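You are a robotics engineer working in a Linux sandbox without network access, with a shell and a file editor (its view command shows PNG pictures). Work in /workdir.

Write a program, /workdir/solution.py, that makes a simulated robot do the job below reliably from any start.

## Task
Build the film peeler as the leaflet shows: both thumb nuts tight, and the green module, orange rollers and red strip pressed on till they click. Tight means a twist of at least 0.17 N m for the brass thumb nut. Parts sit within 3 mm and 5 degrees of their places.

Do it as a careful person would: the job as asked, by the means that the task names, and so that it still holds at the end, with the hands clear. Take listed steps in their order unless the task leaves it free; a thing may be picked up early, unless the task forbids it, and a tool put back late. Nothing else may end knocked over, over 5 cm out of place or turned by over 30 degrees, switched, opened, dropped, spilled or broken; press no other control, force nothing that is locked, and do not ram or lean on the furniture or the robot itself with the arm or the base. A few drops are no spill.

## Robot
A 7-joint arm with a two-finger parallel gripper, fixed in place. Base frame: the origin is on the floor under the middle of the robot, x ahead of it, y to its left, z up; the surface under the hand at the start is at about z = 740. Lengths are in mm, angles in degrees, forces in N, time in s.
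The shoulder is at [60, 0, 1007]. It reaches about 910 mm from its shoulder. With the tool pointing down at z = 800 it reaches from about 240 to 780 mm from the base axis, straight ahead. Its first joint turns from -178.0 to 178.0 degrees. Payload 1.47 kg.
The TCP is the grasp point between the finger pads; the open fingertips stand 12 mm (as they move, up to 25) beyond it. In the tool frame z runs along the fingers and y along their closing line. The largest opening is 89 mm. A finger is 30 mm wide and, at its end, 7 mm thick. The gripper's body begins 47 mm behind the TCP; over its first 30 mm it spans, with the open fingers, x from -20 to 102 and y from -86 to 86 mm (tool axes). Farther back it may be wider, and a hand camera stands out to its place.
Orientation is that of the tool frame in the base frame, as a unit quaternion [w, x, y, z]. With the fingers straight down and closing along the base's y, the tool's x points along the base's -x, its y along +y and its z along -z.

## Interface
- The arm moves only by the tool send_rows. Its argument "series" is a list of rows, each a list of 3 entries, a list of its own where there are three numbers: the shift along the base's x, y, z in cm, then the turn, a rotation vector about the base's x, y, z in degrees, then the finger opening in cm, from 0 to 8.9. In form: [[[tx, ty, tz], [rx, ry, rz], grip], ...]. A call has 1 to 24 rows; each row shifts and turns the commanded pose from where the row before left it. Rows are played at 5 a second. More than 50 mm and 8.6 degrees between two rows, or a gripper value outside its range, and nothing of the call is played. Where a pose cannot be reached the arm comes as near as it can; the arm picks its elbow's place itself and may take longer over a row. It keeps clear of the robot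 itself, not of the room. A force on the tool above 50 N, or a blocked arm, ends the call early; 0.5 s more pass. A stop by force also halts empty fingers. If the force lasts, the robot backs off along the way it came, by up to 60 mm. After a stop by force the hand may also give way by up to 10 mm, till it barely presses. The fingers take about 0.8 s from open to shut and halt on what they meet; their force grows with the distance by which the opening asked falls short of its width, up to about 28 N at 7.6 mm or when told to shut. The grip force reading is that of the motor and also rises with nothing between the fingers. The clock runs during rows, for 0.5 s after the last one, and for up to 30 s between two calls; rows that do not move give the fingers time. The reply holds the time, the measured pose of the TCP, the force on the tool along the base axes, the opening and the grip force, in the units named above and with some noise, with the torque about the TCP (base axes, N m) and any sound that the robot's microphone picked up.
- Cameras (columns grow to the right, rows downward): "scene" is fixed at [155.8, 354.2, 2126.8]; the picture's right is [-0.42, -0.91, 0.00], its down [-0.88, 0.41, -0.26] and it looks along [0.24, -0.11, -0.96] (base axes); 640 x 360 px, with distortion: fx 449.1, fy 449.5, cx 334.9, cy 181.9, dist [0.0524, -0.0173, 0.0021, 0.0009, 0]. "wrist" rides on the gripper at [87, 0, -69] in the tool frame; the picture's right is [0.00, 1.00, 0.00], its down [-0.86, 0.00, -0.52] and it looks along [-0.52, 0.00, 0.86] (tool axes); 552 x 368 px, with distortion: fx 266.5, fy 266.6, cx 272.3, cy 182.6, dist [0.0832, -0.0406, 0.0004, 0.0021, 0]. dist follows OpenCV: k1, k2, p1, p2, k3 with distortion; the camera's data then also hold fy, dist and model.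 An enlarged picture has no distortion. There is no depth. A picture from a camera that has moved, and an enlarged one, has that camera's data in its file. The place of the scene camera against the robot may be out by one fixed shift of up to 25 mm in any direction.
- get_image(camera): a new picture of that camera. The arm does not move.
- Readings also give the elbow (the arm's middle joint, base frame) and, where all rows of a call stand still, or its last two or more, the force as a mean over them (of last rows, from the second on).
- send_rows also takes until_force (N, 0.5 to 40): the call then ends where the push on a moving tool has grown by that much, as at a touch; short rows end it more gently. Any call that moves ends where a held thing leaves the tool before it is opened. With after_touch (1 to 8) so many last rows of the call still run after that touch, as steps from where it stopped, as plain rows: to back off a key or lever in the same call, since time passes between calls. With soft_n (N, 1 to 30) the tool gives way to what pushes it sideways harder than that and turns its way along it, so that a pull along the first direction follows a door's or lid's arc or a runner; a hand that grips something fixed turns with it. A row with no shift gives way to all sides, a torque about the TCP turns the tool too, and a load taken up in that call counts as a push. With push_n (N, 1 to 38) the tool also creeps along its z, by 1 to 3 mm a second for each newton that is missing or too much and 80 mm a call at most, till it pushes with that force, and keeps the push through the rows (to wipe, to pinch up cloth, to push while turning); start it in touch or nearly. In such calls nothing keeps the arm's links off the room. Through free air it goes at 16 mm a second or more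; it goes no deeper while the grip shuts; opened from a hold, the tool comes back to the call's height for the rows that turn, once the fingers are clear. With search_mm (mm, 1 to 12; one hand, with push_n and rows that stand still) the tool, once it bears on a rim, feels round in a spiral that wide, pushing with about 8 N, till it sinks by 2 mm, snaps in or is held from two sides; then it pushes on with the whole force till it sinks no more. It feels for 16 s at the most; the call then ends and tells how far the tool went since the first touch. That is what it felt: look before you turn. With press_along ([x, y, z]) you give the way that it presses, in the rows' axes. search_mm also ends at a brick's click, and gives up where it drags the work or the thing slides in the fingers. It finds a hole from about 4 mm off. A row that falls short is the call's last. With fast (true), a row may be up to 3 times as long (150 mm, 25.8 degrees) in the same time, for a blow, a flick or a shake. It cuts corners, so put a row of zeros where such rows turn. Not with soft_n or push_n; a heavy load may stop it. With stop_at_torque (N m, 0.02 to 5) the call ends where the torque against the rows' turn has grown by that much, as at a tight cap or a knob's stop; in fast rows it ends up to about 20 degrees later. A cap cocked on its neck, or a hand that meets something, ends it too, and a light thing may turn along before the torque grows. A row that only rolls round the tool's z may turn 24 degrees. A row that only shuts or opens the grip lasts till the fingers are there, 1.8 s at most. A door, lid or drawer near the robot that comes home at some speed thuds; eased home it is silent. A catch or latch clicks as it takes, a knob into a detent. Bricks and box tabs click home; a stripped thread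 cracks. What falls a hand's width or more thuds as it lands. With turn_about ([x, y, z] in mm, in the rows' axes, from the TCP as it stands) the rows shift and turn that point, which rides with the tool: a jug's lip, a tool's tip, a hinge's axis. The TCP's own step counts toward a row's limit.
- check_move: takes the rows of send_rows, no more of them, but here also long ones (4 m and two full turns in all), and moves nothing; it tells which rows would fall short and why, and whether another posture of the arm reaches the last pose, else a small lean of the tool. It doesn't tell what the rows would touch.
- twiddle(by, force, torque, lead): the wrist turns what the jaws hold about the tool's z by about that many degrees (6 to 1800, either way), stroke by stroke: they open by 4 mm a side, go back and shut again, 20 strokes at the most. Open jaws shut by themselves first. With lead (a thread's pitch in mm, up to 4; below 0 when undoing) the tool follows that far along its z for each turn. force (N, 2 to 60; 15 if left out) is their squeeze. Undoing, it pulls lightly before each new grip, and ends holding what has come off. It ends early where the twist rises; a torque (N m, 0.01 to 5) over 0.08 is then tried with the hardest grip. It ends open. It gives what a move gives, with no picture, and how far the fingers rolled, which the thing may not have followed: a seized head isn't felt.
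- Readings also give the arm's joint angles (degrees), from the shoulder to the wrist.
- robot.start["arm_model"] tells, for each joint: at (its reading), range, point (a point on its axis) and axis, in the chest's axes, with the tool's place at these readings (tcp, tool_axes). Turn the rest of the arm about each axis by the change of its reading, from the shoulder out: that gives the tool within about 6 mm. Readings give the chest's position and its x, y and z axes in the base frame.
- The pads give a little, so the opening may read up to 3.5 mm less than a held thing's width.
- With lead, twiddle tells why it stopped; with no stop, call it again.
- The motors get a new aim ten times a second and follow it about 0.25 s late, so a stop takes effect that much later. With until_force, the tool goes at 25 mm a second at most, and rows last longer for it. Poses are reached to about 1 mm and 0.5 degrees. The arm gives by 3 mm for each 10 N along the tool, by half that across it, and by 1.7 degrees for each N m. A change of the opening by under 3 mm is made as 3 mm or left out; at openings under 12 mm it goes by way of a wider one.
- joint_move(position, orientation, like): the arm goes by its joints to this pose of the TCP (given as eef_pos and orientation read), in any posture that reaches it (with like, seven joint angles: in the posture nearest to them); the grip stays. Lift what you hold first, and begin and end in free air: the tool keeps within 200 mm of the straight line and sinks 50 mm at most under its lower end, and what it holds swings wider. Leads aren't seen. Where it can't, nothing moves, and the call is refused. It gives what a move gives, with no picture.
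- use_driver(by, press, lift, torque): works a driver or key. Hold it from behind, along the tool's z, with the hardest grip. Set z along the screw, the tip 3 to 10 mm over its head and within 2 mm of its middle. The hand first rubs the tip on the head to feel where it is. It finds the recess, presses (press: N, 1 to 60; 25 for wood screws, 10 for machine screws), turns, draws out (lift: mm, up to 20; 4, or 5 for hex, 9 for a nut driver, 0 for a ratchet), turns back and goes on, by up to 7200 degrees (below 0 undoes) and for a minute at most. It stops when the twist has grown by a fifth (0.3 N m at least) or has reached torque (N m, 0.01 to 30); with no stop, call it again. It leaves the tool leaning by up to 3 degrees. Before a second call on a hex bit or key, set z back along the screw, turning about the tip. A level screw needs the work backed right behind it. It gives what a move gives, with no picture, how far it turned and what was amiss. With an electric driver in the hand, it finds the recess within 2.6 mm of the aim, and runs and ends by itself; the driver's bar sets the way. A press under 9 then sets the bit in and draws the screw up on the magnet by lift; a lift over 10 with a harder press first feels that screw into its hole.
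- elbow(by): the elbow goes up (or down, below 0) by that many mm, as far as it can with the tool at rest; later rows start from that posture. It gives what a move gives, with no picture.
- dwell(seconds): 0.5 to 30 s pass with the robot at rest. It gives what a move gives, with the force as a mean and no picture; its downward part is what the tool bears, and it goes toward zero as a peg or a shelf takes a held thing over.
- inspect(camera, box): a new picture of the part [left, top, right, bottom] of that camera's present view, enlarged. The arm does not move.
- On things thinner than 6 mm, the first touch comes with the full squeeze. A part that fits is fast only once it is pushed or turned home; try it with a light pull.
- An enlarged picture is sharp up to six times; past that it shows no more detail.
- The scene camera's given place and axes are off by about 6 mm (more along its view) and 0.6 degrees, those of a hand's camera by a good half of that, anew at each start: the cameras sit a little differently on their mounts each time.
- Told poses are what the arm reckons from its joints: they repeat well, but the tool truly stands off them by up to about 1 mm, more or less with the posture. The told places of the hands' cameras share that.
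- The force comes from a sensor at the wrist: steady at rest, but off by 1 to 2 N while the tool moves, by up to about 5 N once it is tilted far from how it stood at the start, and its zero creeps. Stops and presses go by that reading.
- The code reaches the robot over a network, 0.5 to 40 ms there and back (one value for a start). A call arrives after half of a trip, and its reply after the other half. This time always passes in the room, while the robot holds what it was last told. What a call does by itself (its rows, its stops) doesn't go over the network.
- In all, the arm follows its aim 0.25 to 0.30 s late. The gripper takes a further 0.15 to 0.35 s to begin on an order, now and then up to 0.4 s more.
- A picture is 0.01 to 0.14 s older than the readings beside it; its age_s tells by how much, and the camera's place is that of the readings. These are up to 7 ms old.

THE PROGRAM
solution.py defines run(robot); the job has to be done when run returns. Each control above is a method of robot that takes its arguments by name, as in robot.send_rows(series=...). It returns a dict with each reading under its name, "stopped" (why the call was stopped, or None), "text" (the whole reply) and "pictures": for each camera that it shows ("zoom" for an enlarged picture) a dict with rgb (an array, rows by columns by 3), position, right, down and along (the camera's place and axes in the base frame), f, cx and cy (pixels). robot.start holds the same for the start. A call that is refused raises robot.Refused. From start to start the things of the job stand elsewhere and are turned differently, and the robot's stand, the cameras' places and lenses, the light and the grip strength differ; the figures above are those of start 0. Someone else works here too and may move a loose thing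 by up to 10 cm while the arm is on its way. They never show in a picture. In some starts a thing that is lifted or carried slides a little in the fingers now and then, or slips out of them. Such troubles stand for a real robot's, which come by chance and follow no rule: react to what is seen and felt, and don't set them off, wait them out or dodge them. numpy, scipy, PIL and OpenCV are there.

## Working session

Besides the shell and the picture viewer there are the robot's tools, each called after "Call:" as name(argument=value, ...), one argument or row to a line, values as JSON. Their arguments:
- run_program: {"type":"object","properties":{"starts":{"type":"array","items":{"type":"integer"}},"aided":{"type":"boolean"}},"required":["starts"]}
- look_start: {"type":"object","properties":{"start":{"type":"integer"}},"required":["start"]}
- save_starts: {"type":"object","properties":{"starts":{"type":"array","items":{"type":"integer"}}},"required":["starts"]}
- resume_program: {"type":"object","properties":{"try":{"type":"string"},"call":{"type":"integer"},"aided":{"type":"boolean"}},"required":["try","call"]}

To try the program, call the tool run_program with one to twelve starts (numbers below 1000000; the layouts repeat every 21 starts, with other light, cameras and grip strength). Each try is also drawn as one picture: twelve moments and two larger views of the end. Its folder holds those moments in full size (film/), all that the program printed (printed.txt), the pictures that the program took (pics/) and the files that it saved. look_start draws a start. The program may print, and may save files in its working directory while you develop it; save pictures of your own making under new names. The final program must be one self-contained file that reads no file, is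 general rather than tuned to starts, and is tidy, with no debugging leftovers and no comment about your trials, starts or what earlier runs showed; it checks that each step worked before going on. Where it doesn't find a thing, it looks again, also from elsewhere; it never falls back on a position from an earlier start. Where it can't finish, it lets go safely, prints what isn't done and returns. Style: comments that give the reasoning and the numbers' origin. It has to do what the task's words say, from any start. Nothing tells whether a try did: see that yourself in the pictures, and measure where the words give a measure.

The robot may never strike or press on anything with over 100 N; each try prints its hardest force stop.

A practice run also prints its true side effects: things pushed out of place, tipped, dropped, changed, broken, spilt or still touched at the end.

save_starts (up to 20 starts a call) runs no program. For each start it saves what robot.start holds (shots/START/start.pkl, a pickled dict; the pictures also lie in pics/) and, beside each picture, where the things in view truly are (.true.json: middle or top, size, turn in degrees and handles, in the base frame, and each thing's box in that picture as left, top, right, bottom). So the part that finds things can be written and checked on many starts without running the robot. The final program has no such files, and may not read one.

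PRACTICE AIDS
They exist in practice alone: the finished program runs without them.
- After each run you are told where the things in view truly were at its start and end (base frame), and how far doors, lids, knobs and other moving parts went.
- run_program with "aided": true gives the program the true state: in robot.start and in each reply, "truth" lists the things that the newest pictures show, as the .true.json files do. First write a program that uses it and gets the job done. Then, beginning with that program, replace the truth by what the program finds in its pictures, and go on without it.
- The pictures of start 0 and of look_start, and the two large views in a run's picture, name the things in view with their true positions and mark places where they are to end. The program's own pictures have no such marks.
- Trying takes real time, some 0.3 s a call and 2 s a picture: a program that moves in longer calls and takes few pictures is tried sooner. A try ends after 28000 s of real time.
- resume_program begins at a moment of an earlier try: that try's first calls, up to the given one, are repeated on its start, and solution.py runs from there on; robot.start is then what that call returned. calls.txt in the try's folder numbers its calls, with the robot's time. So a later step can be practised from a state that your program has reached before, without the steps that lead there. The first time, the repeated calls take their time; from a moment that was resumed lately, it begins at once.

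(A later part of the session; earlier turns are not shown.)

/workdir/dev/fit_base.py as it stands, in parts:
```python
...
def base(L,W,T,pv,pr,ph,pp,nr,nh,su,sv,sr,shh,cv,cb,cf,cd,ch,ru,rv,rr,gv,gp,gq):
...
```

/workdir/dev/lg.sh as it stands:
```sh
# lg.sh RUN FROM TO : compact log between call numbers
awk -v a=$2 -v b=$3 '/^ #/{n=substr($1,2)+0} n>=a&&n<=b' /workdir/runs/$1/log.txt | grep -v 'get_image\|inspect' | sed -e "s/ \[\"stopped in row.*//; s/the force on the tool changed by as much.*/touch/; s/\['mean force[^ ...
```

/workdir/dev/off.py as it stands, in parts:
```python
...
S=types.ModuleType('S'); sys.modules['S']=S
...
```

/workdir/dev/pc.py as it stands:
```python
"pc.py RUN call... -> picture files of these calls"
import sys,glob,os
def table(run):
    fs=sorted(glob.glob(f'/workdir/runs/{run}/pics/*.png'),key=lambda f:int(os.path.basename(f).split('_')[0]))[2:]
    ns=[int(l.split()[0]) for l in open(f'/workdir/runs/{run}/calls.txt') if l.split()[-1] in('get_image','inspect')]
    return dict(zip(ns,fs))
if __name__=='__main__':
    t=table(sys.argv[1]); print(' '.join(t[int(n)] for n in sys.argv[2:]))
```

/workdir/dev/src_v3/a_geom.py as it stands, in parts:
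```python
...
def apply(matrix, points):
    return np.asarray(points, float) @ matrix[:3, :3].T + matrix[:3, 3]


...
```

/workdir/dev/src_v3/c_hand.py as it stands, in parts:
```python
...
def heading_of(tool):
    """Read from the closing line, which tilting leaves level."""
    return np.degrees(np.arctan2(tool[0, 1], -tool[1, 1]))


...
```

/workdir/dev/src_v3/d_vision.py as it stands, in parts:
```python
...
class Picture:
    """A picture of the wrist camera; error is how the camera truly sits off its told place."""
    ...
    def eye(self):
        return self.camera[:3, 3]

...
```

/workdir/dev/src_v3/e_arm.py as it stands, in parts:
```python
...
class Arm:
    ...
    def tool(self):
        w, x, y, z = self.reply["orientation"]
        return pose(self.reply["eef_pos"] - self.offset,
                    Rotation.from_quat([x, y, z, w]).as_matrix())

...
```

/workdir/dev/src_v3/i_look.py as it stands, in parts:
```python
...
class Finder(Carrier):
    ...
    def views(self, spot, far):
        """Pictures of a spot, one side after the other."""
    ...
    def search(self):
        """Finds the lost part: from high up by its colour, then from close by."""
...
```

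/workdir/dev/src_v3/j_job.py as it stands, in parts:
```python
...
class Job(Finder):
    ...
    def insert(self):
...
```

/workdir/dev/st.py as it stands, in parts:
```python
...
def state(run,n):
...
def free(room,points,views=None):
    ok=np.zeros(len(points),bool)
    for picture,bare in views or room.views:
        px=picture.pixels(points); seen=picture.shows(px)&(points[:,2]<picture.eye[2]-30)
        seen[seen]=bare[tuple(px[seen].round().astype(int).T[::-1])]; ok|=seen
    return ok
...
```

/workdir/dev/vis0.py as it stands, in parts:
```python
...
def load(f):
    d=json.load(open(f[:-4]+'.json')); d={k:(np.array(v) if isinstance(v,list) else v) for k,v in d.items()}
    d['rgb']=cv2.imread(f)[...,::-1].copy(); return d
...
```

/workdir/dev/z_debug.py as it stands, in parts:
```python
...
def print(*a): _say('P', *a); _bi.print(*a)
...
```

View /workdir/pics/s.png

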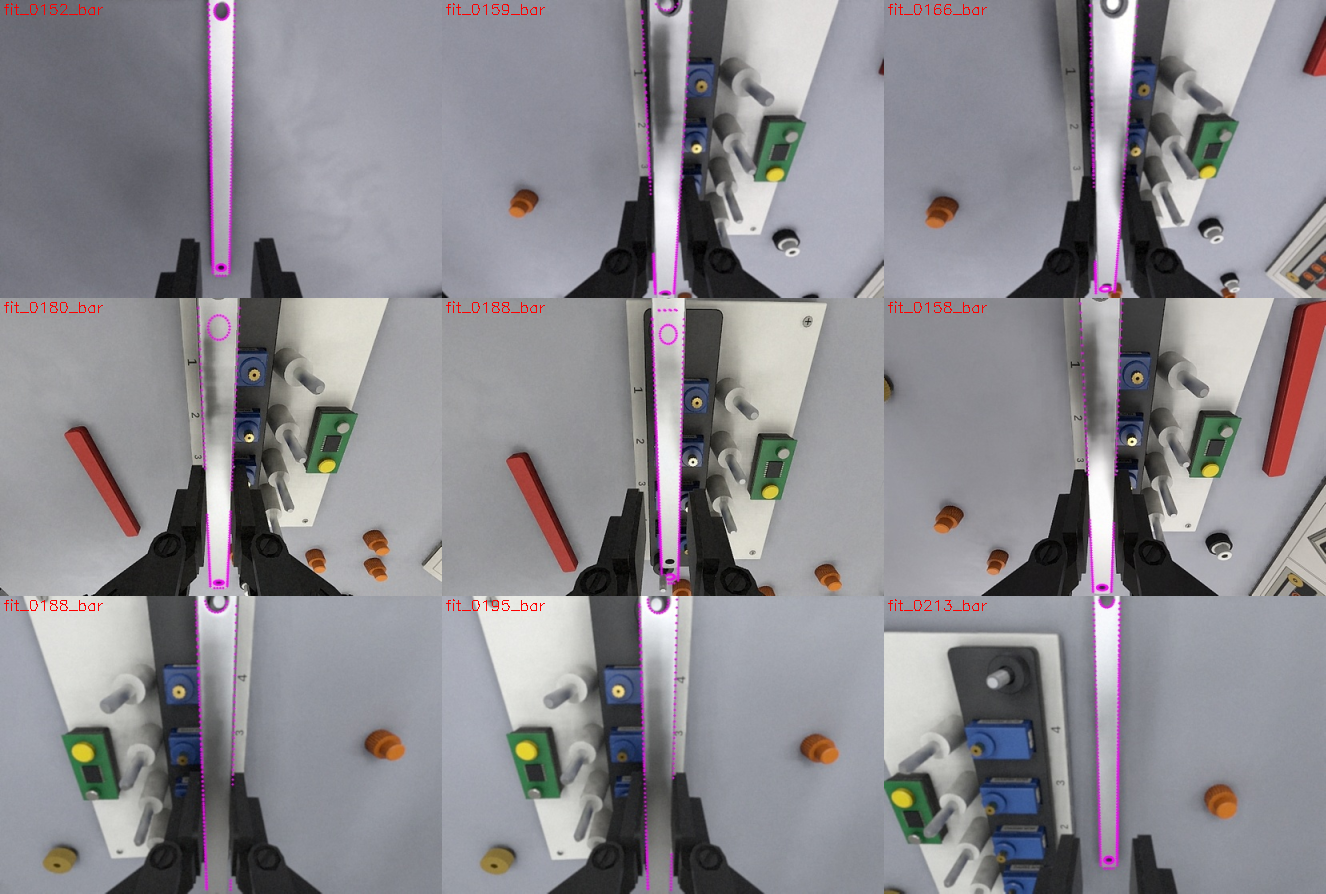

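```bash
cd /workdir; sh dev/lg.sh 014_start6 90 135 220 | grep -v '^N    c' | sed 's/ j \[[^]]*\]//'; n=$(grep -n '20.8 mm' runs/014_start17/log.txt | cut -d: -f1); sed -n "$((n-16)),$((n+40))p" runs/014_start17/log.txt | grep -v 'get_image\|inspect\|^N    c' | sed 's/ j \[[^]]*\]//' | cut -c1-200 | head -34
```

```text
  fit frame [ 0.22 -0.06 -0.    0.    0.    0.02] score 0.89 n569 l0
  fit frame [-0.17  0.06 -0.    0.    0.    0.02] score 0.73 n571 l0
  fit frame [ 0.15 -0.27  0.    0.   -0.    0.02] score 0.84 n527 l180
approach -> ok cpu1
TAKE frame(516,527,740 y-88 l0 s0.89) FIT w17.3 at0 op23 tilt0 roll-47 end0 left0 cost0.0
 #92 send3 t159  [515.1, 528.0, 796.7] F [0.6, -0.1, 0.2] g 22.4  
 #93 send8 t161 {uf: 3} [515.0, 527.7, 765.5] F [0.1, -0.1, 0.2] g 22.4  
 #94 send2 t163  [515.0, 527.7, 765.4] F [0.3, 0.2, 0.4] g 17.6  
INSERT frame
 #95 send21 t168  [520.6, 271.0, 834.2] F [0.2, -0.2, -0.3] g 17.6  
  fit frame [-1.85  1.53  0.    0.    0.    0.31] score 0.47 n479 l0
  fit frame [ 0.2  -0.6  -3.6   0.81  0.02  0.24] score 0.86 n478 l0
  fit frame [ 0. -0. -0.  0. -0.  0.] score 0.86 n478 l1
  fit base [ 0.33 -0.21  0.09 -0.   -0.   -0.02] score 0.83 n303 l0
 #98 send1 t169  [520.6, 271.1, 831.2] F [0.4, 0.1, -0.3] g 17.6  
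 #99 send9 t171 {uf: 3} [520.6, 271.2, 822.4] F [0.0, -0.1, -0.3] g 17.6  
 #100 send21 t173 {uf: 4} [520.7, 270.7, 813.0] F [-0.1, -0.4, -0.5] g 17.6 STOP row 7: touch 
N    lowered 28.01
 #101 send6 t192 {'push_n': 8, 'search_mm': 2} [519.1, 269.9, 784.0] F [7.6, 2.8, 6.2] g 18.0  ['the tool went since the first touch: [-2.0, -0.9, -0.5]']
N    searched -0.98
N    home -0.98
 #102 send2 t194  [519.2, 269.9, 783.9] F [-0.1, -0.1, 0.3] g 22.9  
 #103 send4 t196  [513.3, 267.3, 822.9] F [0.1, -0.3, 0.0] g 22.9  
  fit frame [ 0.47 -0.11  0.03 -1.82 -3.85  3.32] score 0.17 n402 l0
 #106 send5 t197  [513.9, 268.1, 910.8] F [0.0, -0.2, 0.1] g 22.9  
LOOK_ROUND [520.61 270.36 767.81]
 #107 send11 t201  [583.0, 215.7, 979.1] F [0.0, -0.3, 0.1] g 88.9  
 #110 send19 t206  [454.5, 232.0, 983.9] F [-0.1, 0.0, -0.1] g 88.9  
 #113 send19 t210  [502.7, 353.3, 980.6] F [0.1, 0.0, 0.1] g 88.9  
look_round -> frame(514,271,790 y-86 l6 s0.90) cpu9
P Setback: the frame does not sit on its place.
choose -> frame(514,271,790 y-86 l6 s0.90) FETCH w17.3 at0 op23 tilt6 roll-27 end0 left0 cost2.9 cpu0
 #116 send22 t226  [512.3, 256.8, 916.6] F [0.1, 0.0, 0.1] g 23.1  
  fit frame [ 0.42  0.    0.   -0.    0.    0.01] score 0.92 n569 l6
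approach -> ok cpu2
TAKE frame(514,270,790 y-86 l6 s0.92) FETCH w17.3 at0 op23 tilt6 roll-27 end0 left0 cost2.4
 #119 send3 t229  [512.6, 263.9, 846.8] F [0.0, -0.1, 0.4] g 23.1  
 #120 send8 t231 {uf: 3} [512.2, 267.4, 818.1] F [-0.1, -0.1, 0.2] g 23.1  
 #121 send2 t233  [511.9, 267.7, 818.3] F [-1.1, 1.9, 0.1] g 17.6  
SET_DOWN ('frame(430,360,740 y-81 l0 s1.00)', -35)
 #122 send13 t236 {uf: 9} [512.6, 267.4, 857.4] F [0.3, -0.1, -0.4] g 17.6  
 #123 send12 t239  [428.7, 360.3, 781.3] F [0.3, 0.3, -0.1] g 17.6  
 #124 send14 t242 {uf: 2} [428.6, 360.3, 768.6] F [0.3, 0.3, 0.1] g 17.6 STOP row 13: touch 
 #125 send2 t244  [428.6, 360.3, 768.6] F [0.4, 0.0, 0.1] g 26.8  
 #126 send4 t245  [428.5, 360.1, 814.3] F [0.3, -0.2, 0.1] g 26.8  
choose -> frame(430,360,740 y-81 l0 s1.00) FIT w17.3 at0 op23 tilt0 roll-35 end0 left0 cost0.6 cpu0
 #127 send7 t247  [429.7, 359.6, 866.3] F [0.2, 0.2, 0.1] g 22.9  
  fit frame [ 0.1  -0.13 -0.    0.    0.    0.01] score 0.95 n569 l0
  fit frame [-0.08  0.13  0.    0.    0.    0.01] score 0.76 n571 l0
  fit frame [ 0.08 -0.33  0.    0.    0.    0.01] score 0.85 n527 l180
approach -> ok cpu2
TAKE frame(430,360,740 y-81 l0 s0.95) FIT w17.3 at0 op23 tilt0 roll-35 end0 left0 cost0.0
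 #130 send3 t250  [430.2, 360.4, 796.7] F [0.5, 0.1, 0.0] g 22.9  
 #131 send8 t252 {uf: 3} [429.8, 360.2, 766.3] F [0.2, -0.1, 0.2] g 22.9  
 #132 send2 t253  [429.9, 360.2, 766.5] F [0.2, 0.2, 0.6] g 17.6  
INSERT frame
 #133 send13 t257  [520.9, 269.9, 836.0] F [0.4, -0.1, -0.4] g 17.6  
  fit frame [ 0.17 -0.17 -0.   -0.    0.    0.07] score 0.78 n478 l0
  fit base [ 0.03 -0.82  0.18 -0.    0.    0.24] score 0.89 n308 l0
  fit pinch roller [-0.05 -0.    0.11 -0.37  0.07 -0.  ] score 0.88 n98 l0
choose -> roller(581,56,740 y81 l0 s0.95) FIT w13.9 at0 op21 tilt0 roll-0 end0 left0 cost0.0 cpu0
 #344 send7 t939  [575.3, 57.0, 874.1] F [0.2, -0.5, 0.6] g 21.7  
  fit orange roller [-0.17 -0.13  0.    0.    0.   -0.01] score 0.83 n101 l0
  fit orange roller [-0.27 -0.14  0.    0.   -0.   -0.01] score 0.68 n59 l180
approach -> ok cpu0
TAKE roller(582,56,740 y7 l0 s0.83) FIT w13.9 at0 op21 tilt0 roll1 end0 left0 cost0.0
 #347 send3 t941  [576.7, 56.5, 804.4] F [-0.1, -0.3, 0.7] g 21.7  
 #348 send8 t943 {'until_force': 3} [576.6, 56.1, 775.0] F [-0.1, -0.4, 0.4] g 21.7  
 #349 send2 t944  [576.6, 56.1, 775.1] F [-0.4, -0.6, 0.6] g 20.8  
 #350 send2 t946  [576.5, 56.5, 775.4] F [-0.2, -0.6, 1.2] g 21.1  
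 #351 send4 t947  [576.8, 56.8, 820.8] F [-0.3, -0.5, 0.8] g 21.1  
P Setback: the fingers shut to 20.8 mm at the orange roller.
SEARCH roller(582,56,740 y7 l0 s0.83)
 #352 send5 t949  [576.9, 56.4, 913.1] F [0.1, -0.6, 0.4] g 21.1  
 #353 send17 t954  [622.7, -27.1, 980.2] F [-0.4, -0.6, 0.6] g 88.7  
LOOK_ROUND [581.51  55.49 749.91]
 #355 send11 t957  [590.0, 39.1, 856.1] F [-0.1, -0.6, 0.7] g 88.7  
 #358 send16 t960  [600.2, 57.7, 855.9] F [-0.3, -0.8, 0.4] g 88.7  
 #361 send17 t964  [585.3, 74.0, 856.2] F [-0.1, -0.5, 0.5] g 88.7  
look_round -> roller(581,57,740 y30 l0 s0.86) cpu5
choose -> roller(581,57,740 y30 l0 s0.86) FIT w13.9 at0 op21 tilt0 roll-36 end0 left0 cost0.6 cpu0
 #364 send24 t976  [577.4, 58.5, 877.6] F [0.2, -0.6, 0.8] g 20.5  
  fit orange roller [ 0.15  0.09  0.    0.   -0.   -0.  ] score 0.82 n102 l0
approach -> ok cpu0
TAKE roller(581,57,740 y30 l0 s0.82) FIT w13.9 at0 op21 tilt0 roll-36 end0 left0 cost0.0
 #367 send3 t977  [577.3, 59.3, 807.5] F [0.0, -0.8, 0.6] g 20.5  
 #368 send8 t980 {'until_force': 3} [578.0, 59.0, 778.2] F [0.1, -0.2, 0.5] g 20.5  
 #369 send2 t981  [577.6, 59.0, 778.1] F [-0.4, -0.1, 0.8] g 13.9  
INSERT orange roller
 #370 send19 t986  [572.5, 274.8, 837.8] F [-0.2, -0.6, 0.8] g 13.9  
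  fit orange roller [0.1 0.3 0.  0.  0.  0. ] score 0.80 n61 l1
```

```bash
cd /workdir; sh dev/lg.sh 014_start6 98 106 220 | grep '^ #'; sh dev/lg.sh 014_start17 334 347 220 | grep '^ #'; sed -n 100,103p runs/014_start6/calls.txt; cat > /tmp/t3.py <<'E'
import sys; sys.path.insert(0,'/workdir/dev')
from off import *
for run,ns in (('014_start6',(96,104)),('014_start17',(342,345)),('014_start4',(325,333))):
    t=pc.table(run)
    for n in ns:
        if n in t:
            p=S.Picture(vis0.load(t[n]),np.eye(4),20); print(run,n,p.tool[:3,3],p.tool[:3,2]*57.3,S.heading_of(p.tool))
E
python3 /tmp/t3.py
```

```text
 #98 send1 t169  [520.6, 271.1, 831.2] F [0.4, 0.1, -0.3] g 17.6 j [0, 26, 34, 111, -19, 49, 43]  
 #99 send9 t171 {uf: 3} [520.6, 271.2, 822.4] F [0.0, -0.1, -0.3] g 17.6 j [0, 27, 33, 111, -20, 48, 44]  
 #100 send21 t173 {uf: 4} [520.7, 270.7, 813.0] F [-0.1, -0.4, -0.5] g 17.6 j [1, 28, 32, 112, -20, 46, 44] STOP row 7: touch 
 #101 send6 t192 {'push_n': 8, 'search_mm': 2} [519.1, 269.9, 784.0] F [7.6, 2.8, 6.2] g 18.0 j [2, 31, 30, 112, -21, 43, 43]  ['the tool went since the first touch: [-2.0, -0.9, -0.5]']
 #102 send2 t194  [519.2, 269.9, 783.9] F [-0.1, -0.1, 0.3] g 22.9 j [2, 31, 30, 112, -21, 43, 44]  
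 #103 send4 t196  [513.3, 267.3, 822.9] F [0.1, -0.3, 0.0] g 22.9 j [0, 26, 32, 113, -17, 48, 39]  
 #106 send5 t197  [513.9, 268.1, 910.8] F [0.0, -0.2, 0.1] g 22.9 j [-2, 18, 35, 107, -11, 60, 35]  
 #336 send2 t911  [601.7, 165.1, 853.6] F [0.0, -0.7, 0.6] g 14.9 j [27, 26, -11, 103, 6, 52, 13]  
 #337 send9 t913 {uf: 3} [601.9, 165.5, 845.2] F [1.0, -2.3, 1.1] g 14.9 j [27, 26, -11, 103, 6, 51, 13]  
 #338 send14 t914 {uf: 4} [601.9, 165.1, 838.7] F [1.8, -1.5, -0.9] g 14.9 j [27, 27, -11, 103, 6, 50, 13] STOP row 5: touch 
 #339 send6 t933 {'push_n': 8, 'search_mm': 2} [601.6, 165.2, 822.0] F [3.7, -3.2, 8.1] g 14.9 j [26, 28, -10, 105, 6, 47, 14]  ['the tool went since the first touch: [-0.3, 0.0, -0.1]']
 #340 send2 t936  [601.6, 165.1, 822.0] F [-0.3, -0.7, 0.6] g 21.7 j [26, 28, -10, 105, 6, 47, 14]  
 #341 send4 t937  [596.9, 165.5, 861.5] F [-0.3, -0.7, 0.6] g 21.7 j [26, 24, -10, 103, 5, 53, 14]  
 #344 send7 t939  [575.3, 57.0, 874.1] F [0.2, -0.5, 0.6] g 21.7 j [18, 16, -12, 113, 4, 52, -3]  
 #347 send3 t941  [576.7, 56.5, 804.4] F [-0.1, -0.3, 0.7] g 21.7 j [17, 23, -11, 116, 6, 42, -6]  
100 173.2 s send_rows
101 192.0 s send_rows
102 194.2 s send_rows
103 195.6 s send_rows
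014_start6 96 [520.7 271.3 834.6] [  0.1   0.  -57.3] 0.3923201861450634
014_start6 104 [514.  267.8 823.4] [ -1.3   0.1 -57.3] 2.9971178736589335
014_start17 342 [596.7 165.4 862.1] [ -0.   -0.  -57.3] 0.17682187666215773
014_start17 345 [575.1  56.9 874.4] [ -0.3  -0.3 -57.3] 6.584830260373742
014_start4 325 [574.9 188.3 839.8] [ -0.   -0.4 -57.3] -0.4715490682579006
014_start4 333 [571.6 188.8 866.5] [  3.7   0.3 -57.2] -1.133512413591805
```

```bash
cd /workdir; grep -rho "the commanded[^'\"]*" runs/0{09,10,11,12}_*/*.txt 2>/dev/null | sort | uniq -c | sort -rn | head -5; grep -h "twid" runs/014_start1/log.txt | cut -c1-420 | sed 's/ j \[[^]]*\]//' | head -10; grep -h "push_n" runs/014_*/log.txt | grep STOP | sed 's/.*STOP row [0-9]*: //; s/\[.*//' | sort | uniq -c
```

```text
     40 the commanded pose now lies on the row
     12 the commanded pose is now the measured one
      6 the commanded pose is now the measured one [
 #219 twid t442 {'by': 1800, 'force': 15, 'torque': 0.24, 'lead': 1.0} [508.8, 310.8, 816.8] F [0.1, -0.2, 0.4] g 35.9  ['fingers rolled: 1060.0', 'strokes: 7']
 #220 twid t504 {'by': 1800, 'force': 15, 'torque': 0.24, 'lead': 1.0} [508.5, 310.4, 814.3] F [-0.1, -0.1, 0.2] g 35.9  ['fingers rolled: 900.0', 'strokes: 6']
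 #221 twid t539 {'by': 1800, 'force': 15, 'torque': 0.24, 'lead': 1.0} [507.9, 310.4, 813.0] F [-0.1, 0.0, 0.5] g 35.9 STOP the twist at the wrist rose to the torque asked for ['fingers rolled: 249.0', 'strokes: 4']
 #222 twid t551 {'by': 90, 'force': 15, 'torque': 0.24, 'lead': 1.0} [508.5, 310.6, 813.2] F [0.1, 0.0, 0.4] g 35.9 STOP the twist at the wrist rose to the torque asked for ['fingers rolled: 1.0', 'strokes: 2']
 #249 twid t653 {'by': 1800, 'force': 15, 'torque': 0.24, 'lead': 1.0} [508.4, 131.0, 817.4] F [-0.4, 0.1, 0.4] g 37.4  ['fingers rolled: 1040.0', 'strokes: 7']
 #250 twid t715 {'by': 1800, 'force': 15, 'torque': 0.24, 'lead': 1.0} [509.1, 131.1, 815.7] F [-0.6, -0.2, 0.5] g 36.3  ['fingers rolled: 900.0', 'strokes: 6']
 #251 twid t742 {'by': 1800, 'force': 15, 'torque': 0.24, 'lead': 1.0} [508.1, 130.9, 815.6] F [-0.5, 0.1, 0.5] g 36.6 STOP it turns too hard, or the strokes slip, at about 0.23 N m ['fingers rolled: 180.0', 'strokes: 3']
 #252 twid t754 {'by': 1800, 'force': 15, 'torque': 0.24, 'lead': 1.0} [507.9, 130.9, 815.7] F [-0.5, 0.0, 0.5] g 37.7 STOP the twist at the wrist rose to the torque asked for ['fingers rolled: 1.0', 'strokes: 2']
 #253 twid t773 {'by': 90, 'force': 15, 'torque': 0.24, 'lead': 1.0} [507.9, 130.8, 816.1] F [-0.4, -0.2, 0.4] g 37.7 STOP the twist at the wrist rose to the torque asked for ['fingers rolled: 1.0', 'strokes: 2']
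     64 it sank and bears again, or is held from two sides 
```

```bash
cd /workdir; python3 dev/ins.py '014*' pinch | sed 's/start//; s/ f([^)]*) *$//' | head -50; python3 dev/ins.py '014*' servo | sed 's/start//; s/ f([^)]*) *$//' | grep -v 'u3 u4T l-\?[01]' 
```

```text
1 #265 f(0.8,0.2,0,0,0,0|0.85) u3 u4T l-0.3 h-0.3
1 #281 f(1.0,0.3,0,0,0,0|0.76) u3 u4T l-0.52 h-0.52
1 #297 f(0.7,0.1,0,0,0,0|0.88) u3 u4T l-0.24 h-0.24
1 #313 f(0.7,0,0,0,0,0|0.82) u3T l24.99 P8/2[F1,4,6][-0.1,-0.3,0.0] s-0.71 h-0.71
12 #248 f(0.2,0.3,0,0,0,0|0.87) u3 u4T l-0.09 h-0.09
12 #264 f(0.2,-0.2,0,0,0,0|0.86) u3 u4T l-0.01 h-0.01
12 #280 f(0.4,0.1,0,0,0,0|0.65) u3 u4T l0.33 h0.33
12 #306 f(0.6,0.1,0,0,0,0|0.52) f(0,-1.1,-1.4,0.1,1.3,0|0.63) f(-0.4,0,0,0.2,1.4,0|0.65) u3T l25.3 P8/2T[-0.9,-0.7,-25.9] s-0.91 h-0.91
13 #242 f(0,-0.2,0,0,0,0|0.91) u3 u4T l0.25 h0.25
13 #258 f(0,0,0,0,0,0|0.89) u3 u4T l-0.08 h-0.08
13 #274 f(-0.1,0,0,0,0,0|0.93) u3 u4T l0.07 h0.07
13 #291 f(-0.1,-0.6,0,0,0,0|0.92) u3 u4T l0.03 h0.03
14 #258 f(-0.6,-0.1,0,0,0,0|0.90) u3 u4T l0.08 h0.08
14 #274 f(-0.8,0.1,0,0,0,0|0.71) u3T l25.3 P8/2T[-1.2,-0.3,-0.2] s-0.5 h-0.5
14 #290 f(-0.8,0,0,0,0,0|0.81) u3 u4T l-0.07 h-0.07
14 #306 f(-0.8,0.2,0,0,0,0|0.81) u3 u4T l-0.03 h-0.03
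15 #248 f(0.3,0.6,0,0,0,0|0.79) u3 u4T l0.14 h0.14
15 #264 f(0.7,0.5,0,0,0,0|0.79) u3T l24.8 P8/2[F2,-4,8][-0.3,0.0,0.0] s-0.1 h-0.1
15 #282 f(0.4,0.6,0,0,0,0|0.77) u3 u4T l-0.15 h-0.15
15 #299 f(0.6,0.6,0,0,0,0|0.71) u3 u4T l0.13 h0.13
16 #246 f(1.2,0.7,0,0,0,0|0.53) f(0,-0.5,-1.5,0.1,1.7,0|0.72) f(0,0,0,0.1,0.3,0|0.69) u3T l24.51 P8/2T[-0.8,-0.7,-25.4] s-1.2 h-1.2
16 #262 f(0.9,0.8,0,0,0,0|0.50) f(0.5,-0.4,-1.7,0.3,0.3,0|0.74) f(0,0,0,0,0,0|0.76) u3T l24.26 P8/2[F-1,2,6][0.2,0.0,0.0] s-1.14 h-1.14
16 #279 f(0.4,0.5,0,0,0,0|0.75) u3 u4T l0.35 h0.35
16 #295 f(0.8,0.8,0,0,0,0|0.52) f(0.3,-0.4,-1.5,0.3,0.7,0|0.67) f(0.3,0.1,0,0.1,-1.4,0|0.76) u3T l23.67 P8/2[F1,-4,6][0.1,0.1,-0.1] s-1.23 h-1.23
17 #285 f(0,1.0,0,0,0,0|0.94) u3 u4T l0.1 h0.1
17 #301 f(-0.1,0.7,0,0,0,0|0.87) u3 u4T l0.3 h0.3
17 #317 f(0,0.8,0,0,0,0|0.98) u3 u4T l-0.01 h-0.01
17 #333 f(0,0.8,0,0,0,0|0.92) u3 u4T l16.7 P8/2[F4,-3,8][-0.3,0.0,-0.1] s0.02 h0.02
18 #212 f(0.5,-0.3,0,0,0,0|0.75) u3T l25.09 P8/2[F-3,-1,7][0.2,0.1,-0.2] s-0.31 h-0.31
18 #229 f(0.6,-0.3,0,0,0,0|0.70) u3T l25.19 P8/2[F1,2,6][-0.2,-0.5,-0.2] s-0.42 h-0.42
18 #246 f(0.5,-0.2,0,0,0,0|0.73) u3 u4T l0.18 h0.18
18 #262 f(0.6,-0.3,0,0,0,0|0.68) u3 u4T l-0.29 h-0.29
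19 #285 f(0.5,0.2,0,0,0,0|0.77) u3 u4T l0.37 h0.37
19 #301 f(0.5,0.8,0,0,0,0|0.79) u3 u4T l0.66 h0.66
19 #337 f(1.0,0.9,0,0,0,0|0.58) f(-0.4,-0.1,-1.2,0.2,3.6,0|0.69) f(-0.3,0.1,0.1,0.1,1.2,0|0.71) u3 u4T l12.34 P8/2T[-0.3,-0.8,-7.1] s4.81 h4.81
19 #364 f(0.7,0.6,0,0,0,0|0.67) u3 u4T l12.86 P8/2[F3,-1,8][-0.2,-0.2,0.0] s0.36 h0.36
2 #234 f(0,-0.2,0,0,0,0|0.92) u3 u4T l-0.21 h-0.21
2 #250 f(0,0.1,0,0,0,0|0.92) u3 u4T l-0.05 h-0.05
2 #267 f(-0.1,0.3,0,0,0,0|0.88) u3 u4T l-0.28 h-0.28
2 #284 f(-0.2,0.1,0,0,0,0|0.96) u3 u4T l0.1 h0.1
4 #230 f(0.5,0.3,0,0,0,0|0.83) u3 u4T l0.54 h0.54
4 #246 f(0.6,0,0,0,0,0|0.80) u3 u4T l-0.06 h-0.06
4 #263 f(0.5,0.7,0,0,0,0|0.88) u3 u4T l12.74 P8/2[F-3,-4,9][0.3,-0.1,0.0] s0.24 h0.24
4 #291 f(0.5,0.4,0,0,0,0|0.98) u3 u4T l-0.18 h-0.18
6 #302 f(0.2,-0.1,0,0,0,0|0.87) u3 u4T l-0.13 h-0.13
6 #318 f(0.3,-0.2,0,0,0,0|0.90) u3T l25.37 P8/2[-0.2,-0.3,0.0] s-0.23 h-0.23
6 #335 f(0.3,0.1,0,0,0,0|0.76) u3 u4T l-0.01 h-0.01
6 #363 f(0.3,0.2,0,0,0,0|0.81) u3 u4T l0.01 h0.01
1 #98 f(0.9,-0.3,0,0,0,0.2|0.75) u3T l9.82 P8/2T[-0.7,-0.4,-9.9] s-0.47 h-0.47
1 #115 f(1.0,-0.1,0,0,0,0.3|0.78) u3T l9.79 P8/2T[-0.8,-0.6,-10.0] s-0.6 h-0.6
1 #142 f(1.2,3.3,0,0,0,1.5|0.29) f(1.0,-0.9,-4.6,-1.0,-0.1,0.3|0.84) f(0,0,0,0,0.1,0.1|0.85) u3T l9.63 P8/2T[-0.8,-0.5,-10.4] s-0.96 h-0.96
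1 #159 f(1.1,-0.1,0,0,0,0.6|0.77) u3T l10.32 P8/2T[-0.1,0.2,-9.8] s0.13 h0.13
13 #105 f(-0.1,-0.4,0,0,0,-0.3|0.88) u3T l9.56 P8/2[F2,-1,6][-2.4,0.7,0.1] s-0.13 h-0.13
13 #138 f(-0.3,-0.5,0,0,0,-0.6|0.83) u3T l9.78 P8/2T[-0.2,-0.9,-10.2] s-0.31 h-0.31
14 #91 f(-1.0,0.7,0,0,0,-1.0|0.77) f(-0.5,-0.3,-1.0,0.1,-1.0,-0.2|0.83) f(0.1,-0.1,0,0,-0.2,0|0.84) u3T l10.07 P8/2T[-1.5,-0.4,-10.1] s-0.14 h-0.14
14 #109 f(-1.1,-0.4,0,0,0,-0.4|0.85) u3T l9.95 P8/2T[-1.1,-0.4,-9.8] s0.25 h0.25
14 #137 f(-1.1,-0.1,0,0,0,-0.2|0.63) u3T l10.02 P8/2[F-4,-0,8][0.2,0.1,0.0] s0.02 h0.02
14 #165 f(-0.9,-0.6,0,0,0,-0.1|0.92) u3T l9.6 P8/2[F-2,1,6][0.1,-0.5,0.0] s-0.4 h-0.4
15 #79 f(0.8,0,0,0,0,1.1|0.74) u3T l9.51 P8/2[F-1,-3,9][0.0,0.5,0.0] s-0.49 h-0.49
15 #111 f(0.6,0,0,0,0,1.1|0.75) u3T l9.79 P8/2T[-0.1,-0.4,-10.0] s-0.31 h-0.31
15 #129 f(0.8,0.1,0,0,0,1.0|0.74) u3T l9.32 P8/2[F1,-5,8][-1.5,0.6,0.0] s-0.27 h-0.27
16 #120 f(0.6,0.9,0,0,0,0.4|0.56) f(0.3,-0.2,-1.4,0.6,0.4,-0.1|0.69) f(0,0,0,0,0,-0.1|0.69) u3T l9.08 P8/2T[-1.7,0.0,-10.2] s-0.93 h-0.93
17 #126 f(0.1,0.6,0,0,0,1.3|0.94) u3T l10.0 P8/2[F1,-0,8][-0.1,-0.5,0.0] s-0.2 h-0.2
18 #79 f(0.5,-0.6,0,0,0,0.5|0.65) u3T l9.8 P8/2T[-1.1,-0.6,-10.0] s-0.39 h-0.39
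18 #95 f(0.6,-0.5,0,0,0,0.9|0.65) u3T l10.13 P8/2T[0.0,-0.4,-10.2] s-0.37 h-0.37
18 #137 f(0.6,-0.7,0,0,0,0.6|0.57) f(1.4,-0.3,0,1.0,-1.8,0.9|0.76) f(0,0,0,0,-0.1,0.1|0.75) u3T l9.55 P8/2[F-4,-2,8][0.3,0.0,0.1] s-0.14 h-0.14
19 #90 f(0.7,0.3,0,0,0,0.2|0.70) u3T l10.27 P8/2[F2,0,8][-1.8,-0.5,0.0] s0.28 h0.28
19 #134 f(0.7,0.9,0,0,0,0.9|0.72) u3T l11.06 P8/2T[-0.3,0.1,-10.0] s0.87 h0.87
2 #79 f(-0.2,0,0,0,0,0|0.93) u3T l9.7 P8/2[F-2,1,6][-0.1,-0.4,0.0] s-0.3 h-0.3
2 #139 f(-0.3,0.2,0,0,0,-1.1|0.84) u3T l9.93 P8/2[F-4,3,8][0.0,-0.3,0.0] s0.13 h0.13
4 #81 f(0.6,-0.1,0,0,0,0.7|0.81) u3T l10.13 P8/2T[-0.5,0.2,-10.0] s-0.07 h-0.07
4 #135 f(0.5,-0.8,0,0,0,0.1|0.81) u3T l9.69 P8/2T[0.0,0.1,-10.0] s-0.71 h-0.71
```

```bash
cd /workdir; grep -rh "the commanded" runs/011_*/*.txt | sed 's/.*STOP//; s/row [0-9]*/row N/' | cut -c1-260 | sort | uniq -c | sort -rn | head -6; python3 - <<'E'
import re,glob,collections,numpy as np
out=collections.defaultdict(list)
for f in sorted(glob.glob('runs/014_start*/log.txt')):
    L=[l for l in open(f) if 'get_image' not in l and 'inspect' not in l]
    for i,l in enumerate(L):
        if l.startswith('N    home'):
            P=lambda l:np.array(eval(re.search(r"(\[[^]]*\]) F",l).group(1)))
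            pre=[x for x in L[i-8:i] if x.startswith(' #')][-2:]
            key=' '.join(('tw' if 'twid' in x else 'P' if 'push_n' in x else 'u' if 'until' in x else 'm')+('T' if 'STOP' in x else '') for x in pre)
            out[key].append(np.r_[P(L[i+1])-P(pre[-1]),P(L[i+2])-P(L[i+1])])
np.set_printoptions(precision=1,suppress=True)
for k,v in out.items(): v=np.array(v); print(k,len(v),v.mean(0),v.std(0))
E
```

```text
      7  stopped in row N: the force on the tool changed by as much as was asked; the commanded pose now lies on the row's line, as far along as the tool got ["stopped in row 8: the force on the tool changed by as much as was asked; the commanded pose now lies on the 
      4  stopped in row N: the force on the tool changed by as much as was asked; the commanded pose now lies on the row's line, as far along as the tool got ["stopped in row 4: the force on the tool changed by as much as was asked; the commanded pose now lies on the 
      2  stopped in row N: the force on the tool changed by as much as was asked; the commanded pose now lies on the row's line, as far along as the tool got ["stopped in row 7: the force on the tool changed by as much as was asked; the commanded pose now lies on the 
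      2  stopped in row N: the force on the tool changed by as much as was asked; the commanded pose now lies on the row's line, as far along as the tool got ["stopped in row 5: the force on the tool changed by as much as was asked; the commanded pose now lies on the 
      2  stopped in row N: the force on the tool changed by as much as was asked; the commanded pose now lies on the row's line, as far along as the tool got ["stopped in row 3: the force on the tool changed by as much as was asked; the commanded pose now lies on the 
      1  stopped in row N: the force on the tool changed by as much as was asked; the commanded pose now lies on the row's line, as far along as the tool got ["stopped in row 6: the force on the tool changed by as much as was asked; the commanded pose now lies on the 
uT PT 50 [ 0.2  0.1 -0.2 -0.2  0.1 45.2] [0.3 0.2 0.3 0.7 0.7 0.4]
u uT 82 [-0.1 -0.  -0.  -0.2  0.1 45.1] [0.3 0.3 0.2 0.6 0.5 0.3]
uT P 25 [-0.1 -0.   0.1 -2.1 -0.8 40.5] [0.1 0.1 0.3 1.6 2.1 0.8]
twT twT 24 [ 0.   0.   0.  -0.1 -0.2 45.1] [0.  0.  0.  0.6 0.3 0.3]
uT uT 22 [-0.3  0.2 -0.1 -0.  -0.1 45.5] [0.4 0.5 0.1 0.6 0.7 0.3]
P uT 9 [-0.1 -0.6  0.2 -0.6 -0.4 45.2] [0.1 1.  0.4 0.4 1.  0.3]
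PT P 1 [-0.2  0.1  0.1 -2.4 -4.4 40.8] [0. 0. 0. 0. 0. 0.]
u u 1 [-0.1  0.   0.  -1.   0.8 30.1] [0. 0. 0. 0. 0. 0.]
uT u 1 [ 0.5  0.5 -0.3 -1.1 -2.5 31.3] [0. 0. 0. 0. 0. 0.]
PT PT 1 [ 0.   0.  -0.8 -2.7  0.1 45.7] [0. 0. 0. 0. 0. 0.]
```

```bash
cd /workdir
cat > /tmp/t4.py <<'E'
import sys; sys.path.insert(0,'/workdir/dev')
from st import *
ims=[]
for s in (1,2,4,6,12,13,14,15,16,17,18,19):
    room,pic,_=state(f'014_start{s}',60); b=room.base.pose
    us=np.arange(-400,400,2.); vs=np.arange(500,60,-2.); V,U=np.meshgrid(vs,us,indexing='ij')
    P=S.apply(b,np.c_[U.ravel(),V.ravel(),np.full(U.size,-16)]); P[:,2]=room.level
    F=free(room,P,room.views[:7]).reshape(U.shape)
    n,lab,st,_=cv2.connectedComponentsWithStats((~F).astype(np.uint8)); k=lab[np.argmin(abs(vs-260)),200]
    M=lab==k; front=[vs[M[:,j]].min() for j in (120,200,280)]
    row=M[np.argmin(abs(vs-front[1]-25))]
    print(s,b[:2,3],front,us[row].min(),us[row].max())
    ims.append(cv2.resize((F*255).astype(np.uint8),None,fx=.8,fy=.8))
cv2.imwrite('/workdir/pics/s.png',np.vstack([np.hstack(ims[i:i+4]) for i in range(0,12,4)]))
E
python3 /tmp/t4.py
```

```text
1 [545.2 220.8] [np.float64(220.0), np.float64(220.0), np.float64(214.0)] -214.0 216.0
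2 [547.9 220.4] [np.float64(208.0), np.float64(226.0), np.float64(242.0)] -262.0 172.0
4 [597.7 169.6] [np.float64(178.0), np.float64(180.0), np.float64(178.0)] -236.0 198.0
6 [547.3 270.5] [np.float64(470.0), np.float64(198.0), np.float64(184.0)] -138.0 298.0
12 [596.5  21.2] [np.float64(186.0), np.float64(190.0), np.float64(192.0)] -202.0 234.0
13 [647.2 171.3] [np.float64(468.0), np.float64(166.0), np.float64(168.0)] -114.0 320.0
14 [547.5 119.4] [np.float64(202.0), np.float64(218.0), np.float64(226.0)] -202.0 234.0
15 [546.5 219.4] [np.float64(222.0), np.float64(222.0), np.float64(226.0)] -162.0 272.0
16 [ 547.9 -230.5] [np.float64(198.0), np.float64(204.0), np.float64(212.0)] -230.0 208.0
17 [597.3 219.8] [np.float64(228.0), np.float64(226.0), np.float64(220.0)] -228.0 210.0
18 [546.6 169.7] [np.float64(224.0), np.float64(230.0), np.float64(234.0)] -270.0 166.0
19 [548. -30.] [np.float64(208.0), np.float64(224.0), np.float64(234.0)] -246.0 194.0
```

View /workdir/pics/s.png

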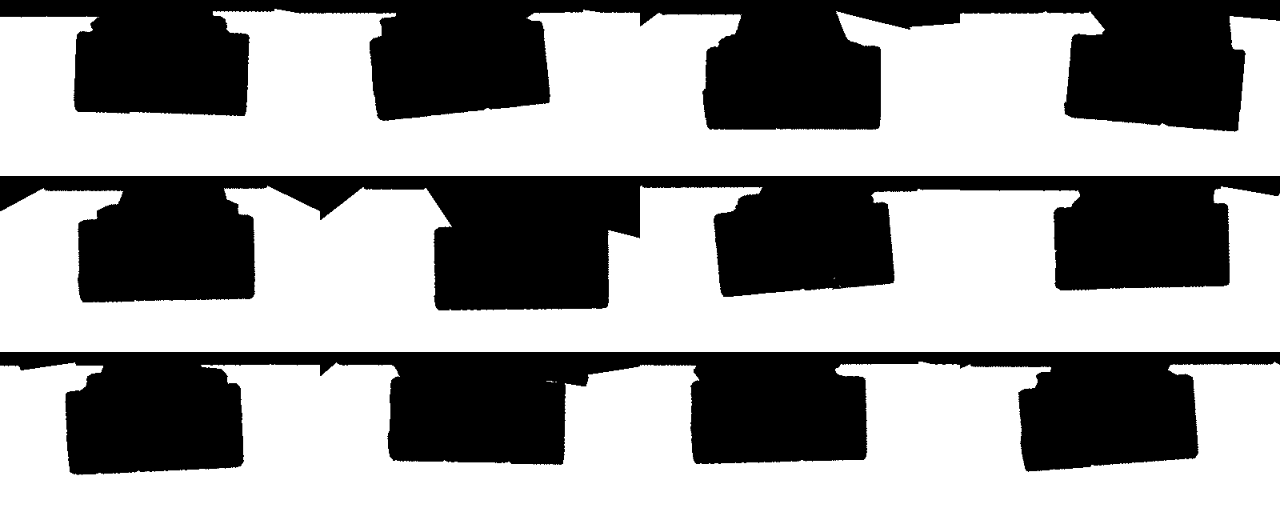

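```bash
cd /workdir; ls; ls src dev; wc -l src/*; cat dev/mk.sh
```

```text
__pycache__
dev
pics
runs
shots
solution.py
src
start0
dev:
E0.npy
cls.py
col.py
dims.py
dims2.py
fit_base.py
fit_base2.py
fit_base3.py
fit_parts.py
fit_parts2.py
fitall.py
g_job_old.py
ins.py
lg.sh
lib0.py
lib1.py
mk.sh
mock.py
off.py
pc.py
sheet.py
src_v1
src_v2
src_v3
st.py
stats.py
stats2.py
t_detect.py
t_free.py
t_locate.py
t_mask.py
t_plan.py
t_stray.py
tl.sh
tp.sh
vis0.py
y_gym1.py
z_debug.py

src:
a_geom.py
b_parts.py
c_hand.py
d_vision.py
e_arm.py
f_room.py
g_grips.py
h_carry.py
i_look.py
j_job.py
  251 src/a_geom.py
  228 src/b_parts.py
   51 src/c_hand.py
  428 src/d_vision.py
  226 src/e_arm.py
  159 src/f_room.py
  188 src/g_grips.py
  144 src/h_carry.py
  151 src/i_look.py
  238 src/j_job.py
 2064 total
cd /workdir; cat src/*.py > solution.py; [ "$1" = dev ] && cat dev/z_debug.py $2 $3 >> solution.py; python3 -m py_compile solution.py && echo built
```

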